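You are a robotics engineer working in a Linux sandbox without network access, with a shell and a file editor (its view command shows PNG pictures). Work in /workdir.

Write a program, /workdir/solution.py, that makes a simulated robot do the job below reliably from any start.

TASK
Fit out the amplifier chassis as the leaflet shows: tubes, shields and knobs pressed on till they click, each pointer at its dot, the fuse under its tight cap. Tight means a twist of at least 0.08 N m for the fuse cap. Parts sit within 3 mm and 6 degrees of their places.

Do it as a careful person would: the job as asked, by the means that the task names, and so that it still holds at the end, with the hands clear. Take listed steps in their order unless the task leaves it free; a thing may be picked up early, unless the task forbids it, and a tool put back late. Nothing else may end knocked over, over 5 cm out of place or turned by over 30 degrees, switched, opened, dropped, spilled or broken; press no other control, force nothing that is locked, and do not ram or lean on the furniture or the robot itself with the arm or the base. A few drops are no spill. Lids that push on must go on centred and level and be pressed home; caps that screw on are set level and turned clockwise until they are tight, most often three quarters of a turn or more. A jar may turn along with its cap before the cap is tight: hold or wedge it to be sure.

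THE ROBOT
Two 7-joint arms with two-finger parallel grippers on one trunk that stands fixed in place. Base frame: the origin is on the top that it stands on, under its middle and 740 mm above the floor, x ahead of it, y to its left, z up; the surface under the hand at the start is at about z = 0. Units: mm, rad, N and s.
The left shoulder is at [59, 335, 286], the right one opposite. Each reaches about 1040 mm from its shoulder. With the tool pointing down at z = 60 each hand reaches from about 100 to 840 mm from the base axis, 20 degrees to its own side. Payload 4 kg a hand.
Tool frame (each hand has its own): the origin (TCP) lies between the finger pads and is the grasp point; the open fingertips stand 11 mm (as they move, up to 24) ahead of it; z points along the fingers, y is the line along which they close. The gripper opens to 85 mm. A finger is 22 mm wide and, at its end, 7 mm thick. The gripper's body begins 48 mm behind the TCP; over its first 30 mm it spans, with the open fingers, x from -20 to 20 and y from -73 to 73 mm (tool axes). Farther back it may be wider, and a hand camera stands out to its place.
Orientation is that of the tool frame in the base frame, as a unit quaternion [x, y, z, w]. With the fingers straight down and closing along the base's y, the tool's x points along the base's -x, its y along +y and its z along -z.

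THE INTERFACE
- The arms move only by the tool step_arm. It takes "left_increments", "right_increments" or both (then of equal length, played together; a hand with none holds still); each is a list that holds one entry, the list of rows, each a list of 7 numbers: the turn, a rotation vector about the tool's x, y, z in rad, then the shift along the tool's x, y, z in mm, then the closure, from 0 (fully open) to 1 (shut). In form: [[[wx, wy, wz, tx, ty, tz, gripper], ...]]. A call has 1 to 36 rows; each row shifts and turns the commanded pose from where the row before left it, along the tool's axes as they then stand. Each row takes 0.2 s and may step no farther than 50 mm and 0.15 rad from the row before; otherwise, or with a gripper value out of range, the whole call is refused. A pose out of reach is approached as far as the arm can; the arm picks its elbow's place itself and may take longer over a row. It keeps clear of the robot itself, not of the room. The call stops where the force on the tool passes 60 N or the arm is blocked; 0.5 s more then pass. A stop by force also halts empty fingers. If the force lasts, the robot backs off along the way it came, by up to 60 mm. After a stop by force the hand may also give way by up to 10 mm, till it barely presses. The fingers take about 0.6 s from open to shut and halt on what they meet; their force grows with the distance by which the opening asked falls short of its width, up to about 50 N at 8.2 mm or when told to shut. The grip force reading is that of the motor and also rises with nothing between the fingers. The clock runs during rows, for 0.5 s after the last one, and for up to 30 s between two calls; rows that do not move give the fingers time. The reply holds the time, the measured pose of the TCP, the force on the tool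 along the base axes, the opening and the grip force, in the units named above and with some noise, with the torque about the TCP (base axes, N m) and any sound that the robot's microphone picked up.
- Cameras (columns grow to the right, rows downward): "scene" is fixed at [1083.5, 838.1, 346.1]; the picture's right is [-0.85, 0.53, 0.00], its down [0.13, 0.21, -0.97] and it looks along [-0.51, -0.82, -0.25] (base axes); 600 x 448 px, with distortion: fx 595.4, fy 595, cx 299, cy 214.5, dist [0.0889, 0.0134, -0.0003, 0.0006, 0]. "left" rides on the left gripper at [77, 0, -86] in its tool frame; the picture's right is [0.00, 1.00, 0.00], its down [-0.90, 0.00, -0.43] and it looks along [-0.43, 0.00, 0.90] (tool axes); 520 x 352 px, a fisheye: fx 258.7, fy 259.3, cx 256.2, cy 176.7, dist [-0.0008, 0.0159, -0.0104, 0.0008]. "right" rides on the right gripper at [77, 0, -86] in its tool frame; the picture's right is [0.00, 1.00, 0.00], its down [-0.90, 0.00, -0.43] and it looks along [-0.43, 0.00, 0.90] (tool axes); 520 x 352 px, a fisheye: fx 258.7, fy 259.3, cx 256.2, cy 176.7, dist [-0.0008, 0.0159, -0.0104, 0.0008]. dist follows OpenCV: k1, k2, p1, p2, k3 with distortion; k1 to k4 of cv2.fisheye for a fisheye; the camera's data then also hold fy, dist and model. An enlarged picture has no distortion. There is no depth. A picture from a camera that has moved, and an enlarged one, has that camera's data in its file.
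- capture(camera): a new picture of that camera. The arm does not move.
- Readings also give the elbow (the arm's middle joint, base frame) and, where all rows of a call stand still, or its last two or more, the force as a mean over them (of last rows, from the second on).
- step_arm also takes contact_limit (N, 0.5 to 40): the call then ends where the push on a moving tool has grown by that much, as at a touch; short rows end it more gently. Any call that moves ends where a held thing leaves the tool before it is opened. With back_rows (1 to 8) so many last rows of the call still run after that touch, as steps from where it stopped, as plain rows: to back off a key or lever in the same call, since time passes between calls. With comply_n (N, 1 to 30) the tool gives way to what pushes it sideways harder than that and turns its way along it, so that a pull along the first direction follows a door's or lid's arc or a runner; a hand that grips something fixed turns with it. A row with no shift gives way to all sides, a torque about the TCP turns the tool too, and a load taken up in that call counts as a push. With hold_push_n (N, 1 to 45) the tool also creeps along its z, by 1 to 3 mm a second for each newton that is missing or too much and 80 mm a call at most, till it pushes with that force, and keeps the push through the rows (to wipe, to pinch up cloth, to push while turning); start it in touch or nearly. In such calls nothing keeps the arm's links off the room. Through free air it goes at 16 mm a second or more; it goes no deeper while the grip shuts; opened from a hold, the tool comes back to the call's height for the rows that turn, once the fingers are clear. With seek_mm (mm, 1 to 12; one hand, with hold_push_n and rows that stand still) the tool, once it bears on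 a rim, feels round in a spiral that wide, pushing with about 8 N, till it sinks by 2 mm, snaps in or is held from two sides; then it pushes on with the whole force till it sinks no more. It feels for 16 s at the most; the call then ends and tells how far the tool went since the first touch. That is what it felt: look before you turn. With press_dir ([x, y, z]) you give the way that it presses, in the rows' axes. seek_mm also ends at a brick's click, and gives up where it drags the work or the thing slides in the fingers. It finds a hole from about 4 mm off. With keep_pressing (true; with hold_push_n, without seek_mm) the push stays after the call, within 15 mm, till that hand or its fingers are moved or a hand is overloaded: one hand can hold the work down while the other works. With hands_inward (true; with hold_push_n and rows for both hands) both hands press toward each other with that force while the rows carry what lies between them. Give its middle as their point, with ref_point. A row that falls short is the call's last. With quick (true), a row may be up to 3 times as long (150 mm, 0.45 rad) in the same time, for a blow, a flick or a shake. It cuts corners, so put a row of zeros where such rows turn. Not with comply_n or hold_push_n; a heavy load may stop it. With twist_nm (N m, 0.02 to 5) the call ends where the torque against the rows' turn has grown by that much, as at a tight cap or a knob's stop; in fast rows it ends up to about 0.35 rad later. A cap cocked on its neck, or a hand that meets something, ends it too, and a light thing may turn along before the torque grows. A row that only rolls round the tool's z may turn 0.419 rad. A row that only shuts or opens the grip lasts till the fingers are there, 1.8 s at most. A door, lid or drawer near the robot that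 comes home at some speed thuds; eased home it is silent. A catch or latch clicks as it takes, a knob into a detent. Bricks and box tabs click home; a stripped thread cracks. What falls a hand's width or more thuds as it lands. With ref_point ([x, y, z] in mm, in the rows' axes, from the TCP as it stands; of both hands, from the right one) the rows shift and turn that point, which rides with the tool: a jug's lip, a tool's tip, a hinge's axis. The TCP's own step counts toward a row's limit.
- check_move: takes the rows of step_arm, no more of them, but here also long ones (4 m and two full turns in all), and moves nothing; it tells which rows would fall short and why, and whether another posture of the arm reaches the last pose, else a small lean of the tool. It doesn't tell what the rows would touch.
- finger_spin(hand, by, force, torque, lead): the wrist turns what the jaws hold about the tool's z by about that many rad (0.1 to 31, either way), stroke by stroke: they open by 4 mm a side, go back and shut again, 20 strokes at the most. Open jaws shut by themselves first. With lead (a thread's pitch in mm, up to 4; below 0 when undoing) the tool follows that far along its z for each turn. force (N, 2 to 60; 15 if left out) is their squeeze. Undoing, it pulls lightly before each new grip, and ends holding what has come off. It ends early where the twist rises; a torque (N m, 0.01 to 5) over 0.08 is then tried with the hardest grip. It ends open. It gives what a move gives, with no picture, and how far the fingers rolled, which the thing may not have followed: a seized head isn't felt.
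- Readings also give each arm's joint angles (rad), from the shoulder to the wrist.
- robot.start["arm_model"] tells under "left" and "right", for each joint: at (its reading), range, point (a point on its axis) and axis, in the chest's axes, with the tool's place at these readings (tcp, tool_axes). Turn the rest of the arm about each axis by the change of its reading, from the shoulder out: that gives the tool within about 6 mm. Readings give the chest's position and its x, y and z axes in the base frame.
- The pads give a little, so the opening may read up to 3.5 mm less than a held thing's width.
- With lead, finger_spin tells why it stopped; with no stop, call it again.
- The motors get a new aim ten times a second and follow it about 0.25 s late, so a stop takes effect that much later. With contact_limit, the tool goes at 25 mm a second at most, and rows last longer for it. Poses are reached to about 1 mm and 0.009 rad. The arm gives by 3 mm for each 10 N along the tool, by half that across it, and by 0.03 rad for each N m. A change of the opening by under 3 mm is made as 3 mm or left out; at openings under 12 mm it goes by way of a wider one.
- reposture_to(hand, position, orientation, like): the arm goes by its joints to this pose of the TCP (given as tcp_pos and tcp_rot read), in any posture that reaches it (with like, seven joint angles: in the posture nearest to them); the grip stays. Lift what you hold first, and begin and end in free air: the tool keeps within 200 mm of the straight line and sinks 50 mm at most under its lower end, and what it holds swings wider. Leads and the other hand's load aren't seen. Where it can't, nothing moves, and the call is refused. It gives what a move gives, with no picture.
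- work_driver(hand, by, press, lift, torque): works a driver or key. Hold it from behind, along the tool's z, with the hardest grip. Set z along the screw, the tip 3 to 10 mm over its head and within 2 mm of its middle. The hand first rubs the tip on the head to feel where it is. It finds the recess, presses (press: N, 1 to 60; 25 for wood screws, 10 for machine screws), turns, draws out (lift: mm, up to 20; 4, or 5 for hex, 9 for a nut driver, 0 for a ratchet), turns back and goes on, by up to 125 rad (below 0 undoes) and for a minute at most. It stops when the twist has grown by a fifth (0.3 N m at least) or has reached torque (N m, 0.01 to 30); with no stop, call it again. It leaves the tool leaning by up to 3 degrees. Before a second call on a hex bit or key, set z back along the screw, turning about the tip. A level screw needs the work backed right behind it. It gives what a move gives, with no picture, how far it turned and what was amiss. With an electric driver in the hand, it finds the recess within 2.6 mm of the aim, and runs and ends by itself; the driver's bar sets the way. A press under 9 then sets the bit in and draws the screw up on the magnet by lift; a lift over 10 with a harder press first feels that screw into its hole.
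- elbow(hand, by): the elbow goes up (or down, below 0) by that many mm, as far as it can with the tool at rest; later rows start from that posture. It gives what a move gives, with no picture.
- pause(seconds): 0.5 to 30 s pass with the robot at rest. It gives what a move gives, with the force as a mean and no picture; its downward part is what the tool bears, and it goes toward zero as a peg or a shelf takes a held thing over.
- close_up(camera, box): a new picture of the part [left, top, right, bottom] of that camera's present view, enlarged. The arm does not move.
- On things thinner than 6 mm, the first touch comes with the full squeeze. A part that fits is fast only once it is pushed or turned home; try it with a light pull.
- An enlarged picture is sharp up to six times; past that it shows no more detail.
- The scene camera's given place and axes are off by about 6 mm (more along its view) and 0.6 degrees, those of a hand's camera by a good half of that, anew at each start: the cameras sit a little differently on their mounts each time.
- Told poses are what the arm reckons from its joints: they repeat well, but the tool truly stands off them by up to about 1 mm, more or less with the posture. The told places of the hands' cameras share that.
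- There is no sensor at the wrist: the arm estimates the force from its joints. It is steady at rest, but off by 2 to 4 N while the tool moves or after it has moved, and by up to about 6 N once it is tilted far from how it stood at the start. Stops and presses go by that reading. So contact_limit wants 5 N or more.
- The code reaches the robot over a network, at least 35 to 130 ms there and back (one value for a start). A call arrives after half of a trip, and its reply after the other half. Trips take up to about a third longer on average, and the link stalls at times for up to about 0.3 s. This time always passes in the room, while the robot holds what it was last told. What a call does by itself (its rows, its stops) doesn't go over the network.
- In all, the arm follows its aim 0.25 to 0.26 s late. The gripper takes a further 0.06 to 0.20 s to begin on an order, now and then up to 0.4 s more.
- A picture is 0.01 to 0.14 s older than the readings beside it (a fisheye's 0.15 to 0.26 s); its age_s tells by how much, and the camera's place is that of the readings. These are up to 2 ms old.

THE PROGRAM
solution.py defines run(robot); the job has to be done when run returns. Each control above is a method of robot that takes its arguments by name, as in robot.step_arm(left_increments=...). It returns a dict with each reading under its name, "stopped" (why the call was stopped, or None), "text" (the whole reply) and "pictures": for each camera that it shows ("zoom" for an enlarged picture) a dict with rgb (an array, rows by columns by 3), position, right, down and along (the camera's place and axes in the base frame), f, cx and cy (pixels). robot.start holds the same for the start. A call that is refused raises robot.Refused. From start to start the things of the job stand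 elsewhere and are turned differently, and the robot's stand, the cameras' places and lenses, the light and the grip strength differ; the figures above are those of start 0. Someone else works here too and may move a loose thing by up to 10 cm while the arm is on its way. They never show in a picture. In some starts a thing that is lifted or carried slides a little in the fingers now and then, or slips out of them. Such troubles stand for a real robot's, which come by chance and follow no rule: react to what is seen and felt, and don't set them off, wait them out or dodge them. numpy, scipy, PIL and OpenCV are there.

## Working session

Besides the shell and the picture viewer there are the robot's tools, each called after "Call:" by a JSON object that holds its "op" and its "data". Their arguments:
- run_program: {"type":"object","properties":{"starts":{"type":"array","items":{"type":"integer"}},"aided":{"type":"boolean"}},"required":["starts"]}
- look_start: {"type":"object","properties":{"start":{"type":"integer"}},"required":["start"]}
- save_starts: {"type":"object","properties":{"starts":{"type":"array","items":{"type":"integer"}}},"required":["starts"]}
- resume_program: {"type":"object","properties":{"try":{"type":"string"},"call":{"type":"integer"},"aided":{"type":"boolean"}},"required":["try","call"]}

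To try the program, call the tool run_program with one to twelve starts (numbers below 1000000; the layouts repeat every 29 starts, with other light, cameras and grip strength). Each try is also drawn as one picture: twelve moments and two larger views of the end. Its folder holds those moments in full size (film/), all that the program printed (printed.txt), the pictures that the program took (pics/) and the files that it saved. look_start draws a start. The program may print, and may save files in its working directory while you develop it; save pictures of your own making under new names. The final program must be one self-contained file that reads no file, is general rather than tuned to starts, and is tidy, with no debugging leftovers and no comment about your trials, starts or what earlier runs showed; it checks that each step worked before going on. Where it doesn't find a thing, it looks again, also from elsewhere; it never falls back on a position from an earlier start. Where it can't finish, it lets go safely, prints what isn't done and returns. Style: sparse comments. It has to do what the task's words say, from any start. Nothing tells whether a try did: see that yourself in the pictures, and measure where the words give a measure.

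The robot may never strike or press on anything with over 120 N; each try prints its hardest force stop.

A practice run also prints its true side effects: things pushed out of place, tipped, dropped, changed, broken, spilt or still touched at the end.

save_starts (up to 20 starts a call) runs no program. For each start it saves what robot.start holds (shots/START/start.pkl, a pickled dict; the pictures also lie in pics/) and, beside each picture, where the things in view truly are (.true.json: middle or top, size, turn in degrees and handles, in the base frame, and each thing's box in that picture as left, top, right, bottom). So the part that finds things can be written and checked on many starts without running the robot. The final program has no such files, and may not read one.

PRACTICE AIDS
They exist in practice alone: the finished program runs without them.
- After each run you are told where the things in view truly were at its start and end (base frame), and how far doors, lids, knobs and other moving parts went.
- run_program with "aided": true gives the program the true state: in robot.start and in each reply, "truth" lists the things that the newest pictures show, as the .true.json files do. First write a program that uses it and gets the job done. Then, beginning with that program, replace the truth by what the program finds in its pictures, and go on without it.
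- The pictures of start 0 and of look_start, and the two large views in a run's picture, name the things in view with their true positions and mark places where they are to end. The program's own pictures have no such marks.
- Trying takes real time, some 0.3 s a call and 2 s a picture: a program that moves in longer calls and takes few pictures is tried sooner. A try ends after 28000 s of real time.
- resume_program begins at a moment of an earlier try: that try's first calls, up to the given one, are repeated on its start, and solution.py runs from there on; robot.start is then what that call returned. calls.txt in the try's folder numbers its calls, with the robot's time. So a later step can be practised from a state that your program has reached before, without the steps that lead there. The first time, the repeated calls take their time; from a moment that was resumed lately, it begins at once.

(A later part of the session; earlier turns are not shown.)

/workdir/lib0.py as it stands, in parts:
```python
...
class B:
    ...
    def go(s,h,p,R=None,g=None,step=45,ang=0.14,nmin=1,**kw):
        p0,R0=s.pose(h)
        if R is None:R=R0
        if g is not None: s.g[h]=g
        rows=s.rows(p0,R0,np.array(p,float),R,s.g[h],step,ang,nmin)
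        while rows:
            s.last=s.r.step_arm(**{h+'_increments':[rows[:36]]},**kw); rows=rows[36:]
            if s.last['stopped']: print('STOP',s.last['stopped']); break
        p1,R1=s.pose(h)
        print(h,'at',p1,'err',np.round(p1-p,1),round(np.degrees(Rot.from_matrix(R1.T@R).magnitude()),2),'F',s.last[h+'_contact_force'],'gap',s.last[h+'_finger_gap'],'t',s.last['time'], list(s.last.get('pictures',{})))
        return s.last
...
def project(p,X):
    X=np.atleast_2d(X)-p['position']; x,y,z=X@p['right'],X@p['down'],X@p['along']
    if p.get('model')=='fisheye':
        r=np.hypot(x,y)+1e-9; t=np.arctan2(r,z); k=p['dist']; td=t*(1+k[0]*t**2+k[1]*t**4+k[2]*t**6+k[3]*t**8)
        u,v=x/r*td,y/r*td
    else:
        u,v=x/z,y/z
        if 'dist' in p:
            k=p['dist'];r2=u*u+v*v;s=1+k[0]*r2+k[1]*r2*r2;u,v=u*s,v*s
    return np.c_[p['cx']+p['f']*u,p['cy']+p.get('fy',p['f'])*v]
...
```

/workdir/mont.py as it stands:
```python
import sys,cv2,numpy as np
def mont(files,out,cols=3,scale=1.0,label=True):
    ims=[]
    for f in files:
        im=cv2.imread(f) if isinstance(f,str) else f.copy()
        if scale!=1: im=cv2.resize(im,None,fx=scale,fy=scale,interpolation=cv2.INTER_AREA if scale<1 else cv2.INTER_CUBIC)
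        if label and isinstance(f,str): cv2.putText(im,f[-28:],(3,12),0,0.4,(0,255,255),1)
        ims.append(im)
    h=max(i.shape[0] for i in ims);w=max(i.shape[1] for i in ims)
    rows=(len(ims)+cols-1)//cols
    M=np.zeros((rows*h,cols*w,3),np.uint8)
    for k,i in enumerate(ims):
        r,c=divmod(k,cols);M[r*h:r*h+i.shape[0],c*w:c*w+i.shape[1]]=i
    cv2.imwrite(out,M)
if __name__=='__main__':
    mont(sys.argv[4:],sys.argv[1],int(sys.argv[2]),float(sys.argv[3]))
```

Call:
{"op": "resume_program", "data": {"try": "008_start0", "call": 99, "aided": true}}

```text
start 0: the program ran to its end; ended at 221 s after 56 calls; force stops 0; side effects: none; picture: runs/010_start0/film.png
truly, at the start (base frame, mm): amplifier chassis middle [650.0, 20.0, 58.0], turned 90.0 degrees; cartridge fuse middle [780.0, -250.0, 22.0], turned 94.0 degrees; rectifier tube middle [676.0, -287.0, 48.0], turned 94.0 degrees; power tube middle [598.0, -337.0, 16.0], turned 10.0 degrees; power tube middle [528.0, -212.0, 16.0], turned -38.0 degrees; preamp tube middle [634.0, -436.0, 11.0], turned -4.0 degrees; preamp tube middle [740.0, -282.0, 41.0], turned 94.0 degrees; preamp tube middle [737.0, -224.0, 41.0], turned 94.0 degrees; tube shield middle [598.0, 308.0, 15.0], turned 10.0 degrees; tube shield middle [480.0, 364.0, 15.0], turned 76.0 degrees; tube shield middle [619.0, 379.0, 15.0], turned 113.0 degrees; fuse cap middle [749.0, 384.0, 12.0], turned 29.0 degrees; red pointer knob middle [671.0, 302.0, 9.0], turned 108.0 degrees; black pointer knob middle [725.0, 329.0, 9.0], turned 171.0 degrees; black pointer knob middle [517.0, 433.0, 9.0], turned 12.0 degrees; cream pointer knob middle [658.0, 241.0, 9.0], turned -25.0 degrees
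truly, at the end (base frame, mm): amplifier chassis middle [650.0, 20.0, 58.0], turned 90.0 degrees; cartridge fuse middle [661.0, -105.0, 71.0], turned 85.0 degrees; rectifier tube middle [594.0, -40.0, 95.0], turned 94.0 degrees; power tube middle [598.0, -337.0, 16.0], turned 10.0 degrees; power tube middle [528.0, -212.0, 16.0], turned -38.0 degrees; preamp tube middle [634.0, -436.0, 11.0], turned -4.0 degrees; preamp tube middle [736.0, -284.0, 41.0], turned 96.0 degrees; preamp tube middle [652.0, -10.0, 86.0], turned 88.0 degrees; tube shield middle [598.0, 308.0, 15.0], turned 10.0 degrees; tube shield middle [480.0, 364.0, 15.0], turned 76.0 degrees; tube shield middle [624.0, 32.0, 70.0], turned 21.0 degrees; fuse cap middle [749.0, 384.0, 12.0], turned 29.0 degrees; red pointer knob middle [671.0, 302.0, 9.0], turned 108.0 degrees; black pointer knob middle [725.0, 329.0, 9.0], turned 171.0 degrees; black pointer knob middle [517.0, 433.0, 9.0], turned 12.0 degrees; cream pointer knob middle [708.0, 110.0, 67.0], turned 104.0 degrees
d [624.0, 33.0, 70.0] 21.0 90 {'foot_top_z': [49.0, 91.0]}
repost l [600.  241.2 299.8] e [ 0.   0.2 -0.2] 0.27 F [0.2, 0.5, -1.0] Mt [ 0.17 -0.17  0.1 ] gap 42.0 0.1 t 197.3 
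     q [-0.26   0.764 -1.     1.044  0.62   1.607  1.059] sw 43 fkerr [-0.1 -0.7  0.4] elb [335.0, 411.9, 593.1]
 l [600.  241.1 299.8] e [ 0.   0.1 -0.2] 0.27 F [0.2, 0.5, -1.0] Mt [ 0.16 -0.17  0.1 ] gap 42.0 0.1 t 198.0 
     q [-0.26   0.764 -1.     1.044  0.62   1.607  1.059] sw 43 fkerr [-0.1 -0.6  0.4] elb [335.0, 411.9, 593.1]
 l [658.  240.5  30.7] e [ 0.  -0.5  0.7] 0.26 F [0.0, 0.7, -0.7] Mt [-0.07 -0.11 -0.03] gap 42.0 0.1 t 201.5 
 l [658.1 240.5  31. ] e [ 0.1 -0.5  1. ] 0.26 F [0.1, 0.5, -0.6] Mt [-0.04 -0.13 -0.01] gap 22.3 49.7 t 203.6 
 l [657.8 240.6 150.3] e [-0.2 -0.4  0.3] 0.26 F [1.3, 0.0, -0.8] Mt [-0.08 -0.13  0.01] gap 22.3 49.9 t 205.4 
     q [-0.211  0.988 -0.885  1.082  0.719  1.358  1.052] sw 43 fkerr [-0.2  0.   0.4] elb [399.1, 410.1, 522.1]
  T cream pointer knob [658.0, 241.0, 129.0] -25.0 0 {'foot_top_z': [120.0, 138.0]}
     q [ 0.215  1.131 -0.41   0.644  0.374  1.41  -1.1  ] sw 23 fkerr [ 0.5 -0.2  0.6] elb [432.0, 254.9, 466.9]
  T cream pointer knob [708.0, 110.0, 88.0] 104.0 0 {'foot_top_z': [79.0, 98.0]}
 l [707.8 110.5  98. ] e [ 0.7  0.2 -1. ] 0.12 F [0.4, -1.3, -2.0] Mt [0.22 0.3  0.06] gap 22.3 49.3 t 211.0 
 l [707.8 110.2  93.1] e [ 0.7 -0.1  1.1] 0.2 F [3.3, -0.7, -0.7] Mt [-0.02  0.16  0.14] gap 22.3 49.6 t 212.0 
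 l [708.  110.4  89.9] e [0.9 0.1 4.9] 0.26 F [0.3, 0.4, 5.8] Mt [ 0.02  0.26 -0.06] gap 22.3 49.4 t 212.9 
 l [708.3 110.3  89.7] e [ 1.2  0.  11.7] 0.43 F [-3.6, 1.9, 14.5] Mt [ 0.11  0.19 -0.07] gap 22.3 49.9 t 213.8 
 l [708.1 110.2  88.6] e [ 1.  -0.1 16.6] 0.28 F [-7.6, 3.5, 21.9] Mt [ 0.28  0.09 -0.02] gap 22.3 49.2 t 214.8 ['heard: snap']
  T cream pointer knob [708.0, 110.0, 67.0] 104.0 0 {'foot_top_z': [58.0, 77.0]}
 l [708.1 110.2  88.6] e [ 1.  -0.1  0. ] 0.2 F [2.5, -0.4, 1.0] Mt [ 0.01  0.29 -0.02] gap 22.3 49.3 t 215.6 
 l [708.  110.1  88.6] e [ 0.9 -0.2  0. ] 0.78 F [2.6, -1.9, 1.0] Mt [ 0.24  0.08 -0.37] gap 22.3 49.8 t 216.6 
 l [707.9 110.1  88.6] e [ 0.8 -0.2  0. ] 1.02 F [1.9, -1.7, 2.2] Mt [-0.09  0.2  -0.5 ] gap 22.3 49.4 t 217.5 
 l [707.9 110.   88.5] e [ 0.8 -0.3 -0.1] 0.95 F [2.0, -2.8, 0.9] Mt [ 0.38  0.45 -0.58] gap 22.8 49.9 t 218.5 
  T cream pointer knob [708.0, 110.0, 67.0] 103.0 0 {'foot_top_z': [58.0, 77.0]}
  T cream pointer knob [708.0, 110.0, 67.0] 104.0 0 {'foot_top_z': [58.0, 77.0]}
```

```bash
cd /workdir; d=$(ls -d runs/*|tail -1); cat $d/printed.txt | grep -v 'shield \[\(598\|480\)' | sed 's/Mt \[[^]]*\]//; s/  */ /g' | cut -c1-170 | head -48;  python3 mont.py v/a.png 3 0.7 $d/{shover,sin,sout,kheld,kin,kout}_zoom.png
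```

```text
 q [ 1.316 0.349 1.34 1.447 -0.34 1.606 -0.003] sw -30 fkerr [ 0.1 -0.6 0.4] elb [108.0, 188.0, 679.0]
 q [ 0.428 0.609 1.138 1.037 -0.559 1.785 0.497] sw -42 fkerr [-0.2 -0. 0.2] elb [287.1, 236.1, 626.9]
elbow l [560. 378.9 380.4] e [ 0. -1.1 0.4] 0.16 F [0.9, -0.4, -2.5] gap 85.2 0.0 t 151.4 ['left hand out of reach, approached as far as the arm can: row 1']
 q [ 0.236 0.503 0.651 1.028 -0.297 1.698 0.314] sw -22 fkerr [-0. 0. -0.1] elb [261.9, 288.1, 653.2]
 q [-0.593 0.763 -0.073 1.466 -0.88 1.234 2.155] sw 4 fkerr [0.3 0.1 0.5] elb [298.1, 497.0, 590.0]
 l [608. 404.4 25.9] e [-0.2 -0. 0.3] 0.22 F [0.6, 0.6, -4.7] gap 50.4 0.1 t 158.1 
 l [608. 404.4 25.8] e [-0.2 -0. 0.2] 0.14 F [0.6, 0.7, -4.7] gap 30.0 50.3 t 160.7 
 l [607.7 404.8 145.7] e [-0.5 0.4 0.1] 0.13 F [1.6, 0.5, -3.1] gap 30.0 50.0 t 162.5 
 q [-0.614 0.853 -0.07 1.491 -0.895 1.178 2.262] sw 4 fkerr [-0.1 -0.6 0. ] elb [316.0, 517.0, 562.8]
 uprighted q [-0.653 1.766 -2.684 1.426 1.578 2.019 3.06 ] sw 153 fkerr [ 0.3 0.2 -0.2] elb [378.0, 595.0, 206.8]
 q [-0.379 1.593 -2.236 1.497 1.588 1.538 3.061] sw 124 fkerr [0.5 1.2 0.5] elb [445.2, 499.9, 281.0]
 l [635.2 92.4 235.5] e [-12.3 92.6 52.9] 7.76 F [1.7, 0.5, -3.3] gap 30.0 49.9 t 170.3 ['left hand out of reach, approached as far as the arm can: row 1 (row 1: joint 7 
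 q [-0.377 1.59 -2.203 1.504 1.588 1.503 3.065] sw 122 fkerr [ 0. -0.1 0.5] elb [445.0, 499.0, 283.1]
 T tube shield [638.0, 81.0, 209.0] 118.0 5 {'foot_top_z': [176.0, 242.0]}
 l [642.5 21.3 186.5] e [-5. 21.5 13.9] 3.26 F [0.9, 0.6, -2.7] gap 30.0 49.7 t 175.2 ['left hand out of reach, approached as far as the arm can: row 21 (row 21: joint 7 
 l [648.4 14.3 171.4] e [ 0.9 14.5 8.8] 2.93 F [-0.4, 0.6, 0.4] gap 30.0 50.3 t 177.1 
 l [648.9 14.5 171.1] e [ 1.4 14.7 18.5] 3.0 F [-2.2, 2.8, 13.6] gap 30.0 50.0 t 178.0 
 l [649.8 15.4 169.5] e [ 2.3 15.6 26.9] 3.29 F [-4.0, 4.9, 24.2] gap 30.0 49.5 t 179.0 
 l [650.7 17.2 159.6] e [ 3.2 17.4 27. ] 3.34 F [-3.5, 5.8, 25.3] gap 28.8 49.8 t 179.9 
 l [649.8 18.5 147.8] e [ 2.3 18.7 20.2] 3.04 F [-2.7, 8.3, 15.5] gap 28.8 50.3 t 180.9 
 l [649.7 18.4 147.7] e [ 2.2 18.6 23.1] 3.16 F [-3.6, 9.3, 19.7] gap 28.8 50.0 t 181.6 
 l [649.5 18.3 147.1] e [ 2. 18.5 25.5] 3.22 F [-4.1, 9.6, 22.7] gap 28.8 49.9 t 182.4 
 l [649.1 18.2 143.4] e [ 1.6 18.4 24.8] 3.21 F [-5.0, 9.7, 22.0] gap 28.8 49.3 t 183.1 
 l [648.8 18.5 139.8] e [ 1.3 18.7 24.2] 3.08 F [-5.0, 10.2, 21.0] gap 28.8 50.0 t 183.9 
 l [648.9 18.2 135.2] e [ 1.4 18.4 22.6] 3.02 F [-7.0, 10.7, 20.5] gap 28.8 49.5 t 184.6 
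 l [648.5 18.2 132.5] e [ 1. 18.4 22.9] 2.94 F [-7.9, 11.3, 20.8] gap 28.8 49.6 t 185.4 
 l [648.2 18.3 132.3] e [ 0.7 18.5 25.7] 3.0 F [-8.9, 12.1, 24.2] gap 28.8 49.8 t 186.2 
 l [648. 18.3 132. ] e [ 0.5 18.5 28.4] 3.05 F [-9.7, 12.8, 28.1] gap 28.8 49.9 t 186.9 
 l [647.6 18.4 131.5] e [ 0.1 18.6 30.9] 3.31 F [-10.4, 13.0, 31.7] gap 28.8 49.8 t 187.6 
 T tube shield [647.0, 21.0, 131.0] 95.0 47 {'foot_top_z': [96.0, 166.0]}
 l [648.7 13.6 136.8] e [ 1.2 13.8 5.3] 3.0 F [0.8, 0.5, -3.2] gap 28.8 49.7 t 188.5 
 T tube shield [624.0, 33.0, 70.0] 21.0 90 {'foot_top_z': [49.0, 91.0]}
repost l [600. 241.2 299.8] e [ 0. 0.2 -0.2] 0.27 F [0.2, 0.5, -1.0] gap 42.0 0.1 t 197.3 
 q [-0.26 0.764 -1. 1.044 0.62 1.607 1.059] sw 43 fkerr [-0.1 -0.7 0.4] elb [335.0, 411.9, 593.1]
 l [600. 241.1 299.8] e [ 0. 0.1 -0.2] 0.27 F [0.2, 0.5, -1.0] gap 42.0 0.1 t 198.0 
 q [-0.26 0.764 -1. 1.044 0.62 1.607 1.059] sw 43 fkerr [-0.1 -0.6 0.4] elb [335.0, 411.9, 593.1]
 l [658. 240.5 30.7] e [ 0. -0.5 0.7] 0.26 F [0.0, 0.7, -0.7] gap 42.0 0.1 t 201.5 
 l [658.1 240.5 31. ] e [ 0.1 -0.5 1. ] 0.26 F [0.1, 0.5, -0.6] gap 22.3 49.7 t 203.6 
 l [657.8 240.6 150.3] e [-0.2 -0.4 0.3] 0.26 F [1.3, 0.0, -0.8] gap 22.3 49.9 t 205.4 
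 q [-0.211 0.988 -0.885 1.082 0.719 1.358 1.052] sw 43 fkerr [-0.2 0. 0.4] elb [399.1, 410.1, 522.1]
 T cream pointer knob [658.0, 241.0, 129.0] -25.0 0 {'foot_top_z': [120.0, 138.0]}
 q [ 0.215 1.131 -0.41 0.644 0.374 1.41 -1.1 ] sw 23 fkerr [ 0.5 -0.2 0.6] elb [432.0, 254.9, 466.9]
 T cream pointer knob [708.0, 110.0, 88.0] 104.0 0 {'foot_top_z': [79.0, 98.0]}
 l [707.8 110.5 98. ] e [ 0.7 0.2 -1. ] 0.12 F [0.4, -1.3, -2.0] gap 22.3 49.3 t 211.0 
 l [707.8 110.2 93.1] e [ 0.7 -0.1 1.1] 0.2 F [3.3, -0.7, -0.7] gap 22.3 49.6 t 212.0 
 l [708. 110.4 89.9] e [0.9 0.1 4.9] 0.26 F [0.3, 0.4, 5.8] gap 22.3 49.4 t 212.9 
 l [708.3 110.3 89.7] e [ 1.2 0. 11.7] 0.43 F [-3.6, 1.9, 14.5] gap 22.3 49.9 t 213.8 
 l [708.1 110.2 88.6] e [ 1. -0.1 16.6] 0.28 F [-7.6, 3.5, 21.9] gap 22.3 49.2 t 214.8 ['heard: snap']
```

```bash
cd /workdir
cat > ortho.py <<'E'
import pickle,numpy as np,cv2
from scipy.spatial.transform import Rotation as Rot
from lib0 import project
def load(f): return list(pickle.load(open(f+'.pkl','rb'))['pictures'].values())[0]
def fix(p,he):
    p=dict(p);Rc=np.c_[p['right'],p['down'],p['along']];p['position']=p['position']+Rc@he[:3]
    Rc=Rc@Rot.from_rotvec(np.array(he[3:])/100).as_matrix();p['right'],p['down'],p['along']=Rc.T;return p
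def ortho(p,O,U,V,ur,vr,s=4,grid=10,gamma=0.6):
    u=np.arange(ur[0],ur[1],1/s);v=np.arange(vr[0],vr[1],1/s);uu,vv=np.meshgrid(u,v)
    X=np.array(O)+uu[...,None]*np.array(U,float)+vv[...,None]*np.array(V,float)
    q=project(p,X.reshape(-1,3)).reshape(*uu.shape,2).astype(np.float32)
    im=cv2.remap(np.ascontiguousarray(p['rgb'][...,::-1]),q[...,0],q[...,1],cv2.INTER_CUBIC)
    im=(255*(im/255.)**gamma).astype(np.uint8);o=im.copy()
    if grid:
        for a in range(int(np.ceil(ur[0]/grid))*grid,int(ur[1]),grid):
            x=int((a-ur[0])*s);cv2.line(o,(x,0),(x,im.shape[0]),(255,255,0),1)
        for a in range(int(np.ceil(vr[0]/grid))*grid,int(vr[1]),grid):
            y=int((a-vr[0])*s);cv2.line(o,(0,y),(im.shape[1],y),(255,255,0),1)
        im=cv2.addWeighted(im,0.72,o,0.28,0)
        for a in range(int(np.ceil(ur[0]/grid/2))*grid*2,int(ur[1]),grid*2): cv2.putText(im,str(a),(int((a-ur[0])*s)-8,10),0,0.35,(0,255,255),1)
        for a in range(int(np.ceil(vr[0]/grid/2))*grid*2,int(vr[1]),grid*2): cv2.putText(im,str(a),(0,int((a-vr[0])*s)+3),0,0.35,(0,255,255),1)
    return im
HE0=np.array([-0.84,-4.03,-2.57,0.13,0.07,-0.57])
E
python3 - <<'E'
from ortho import *
from mont import mont
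d='runs/005_start0/'
a=ortho(fix(load(d+'g2z_zoom'[:3]),HE0),[520.1,-149.6,399.8],[-1,0,0],[0,0,-1],(-85,85),(-200,35),2.6)
b=ortho(fix(load(d+'g3z'),HE0),[519.9,-150.1,399.7],[-1,0,0],[0,0,-1],(-85,85),(-200,35),2.6)
c=ortho(fix(load(d+'g4z'),HE0),[519.9,-150.2,400.2],[1,0,0],[0,0,-1],(-60,110),(-200,35),2.6)
mont([a,b,c],'v/a.png',3)
E
```

```text
(no output)
```

View /workdir/v/a.png

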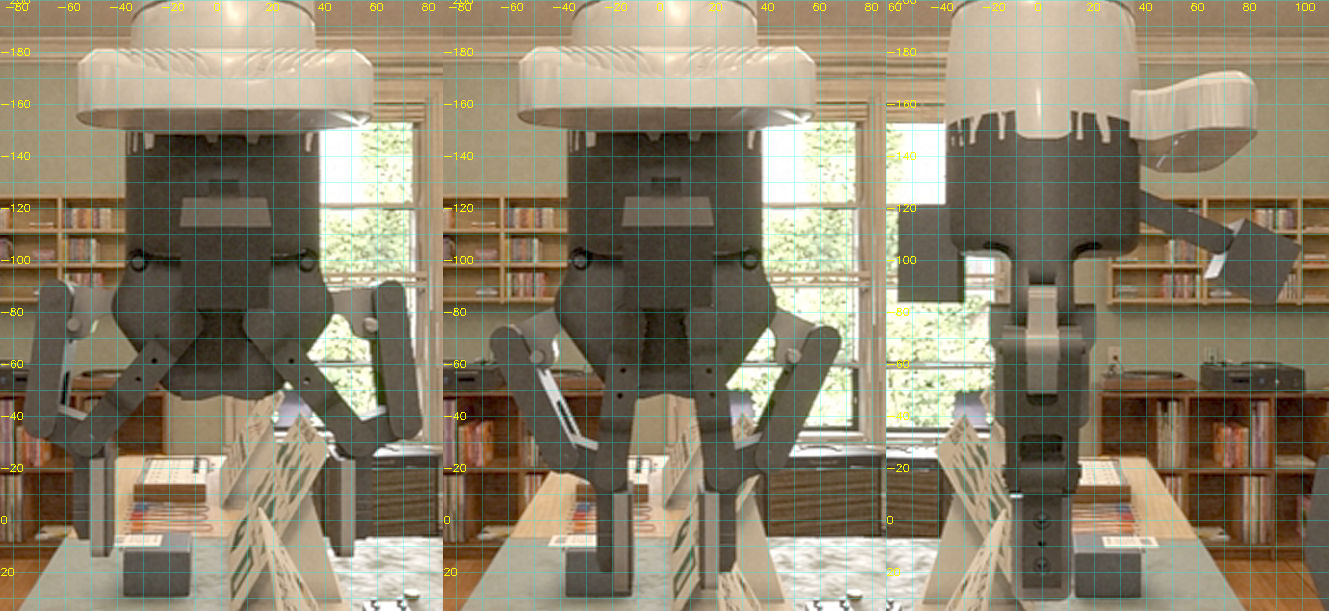

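```bash
cd /workdir
python3 - <<'E'
from ortho import *
from mont import mont
d='runs/005_start0/'
def ax(a): a=np.radians(a);return [np.cos(a),np.sin(a),0],[np.sin(a),-np.cos(a),0]
U,V=ax(85);a=ortho(load(d+'power'),[598,-337,16],U,V,(-55,55),(-25,25),6,grid=5)
U,V=ax(10);b=ortho(fix(load(d+'shield'),HE0),[598,308,15],U,V,(-55,55),(-25,25),6,grid=5)
c=ortho(fix(load('runs/007_start0/sidez'),HE0),[559.5,-149,260],[0,0,1],[1,0,0],(-20,90),(-25,25),6,grid=5)
e=ortho(fix(load('runs/006_start0/c0'),HE0),[651.1,20,115],[0,-1,0],[-1,0,0],(-200,200),(0,120),1.65)
f=ortho(load(d+'rack'),[717,-286,20],*ax(-86),(-100,100),(-85,85),2.6)
mont([a,b,c,e],'v/a.png',2);cv2.imwrite('v/b.png',f)
E
```

```text
(no output)
```

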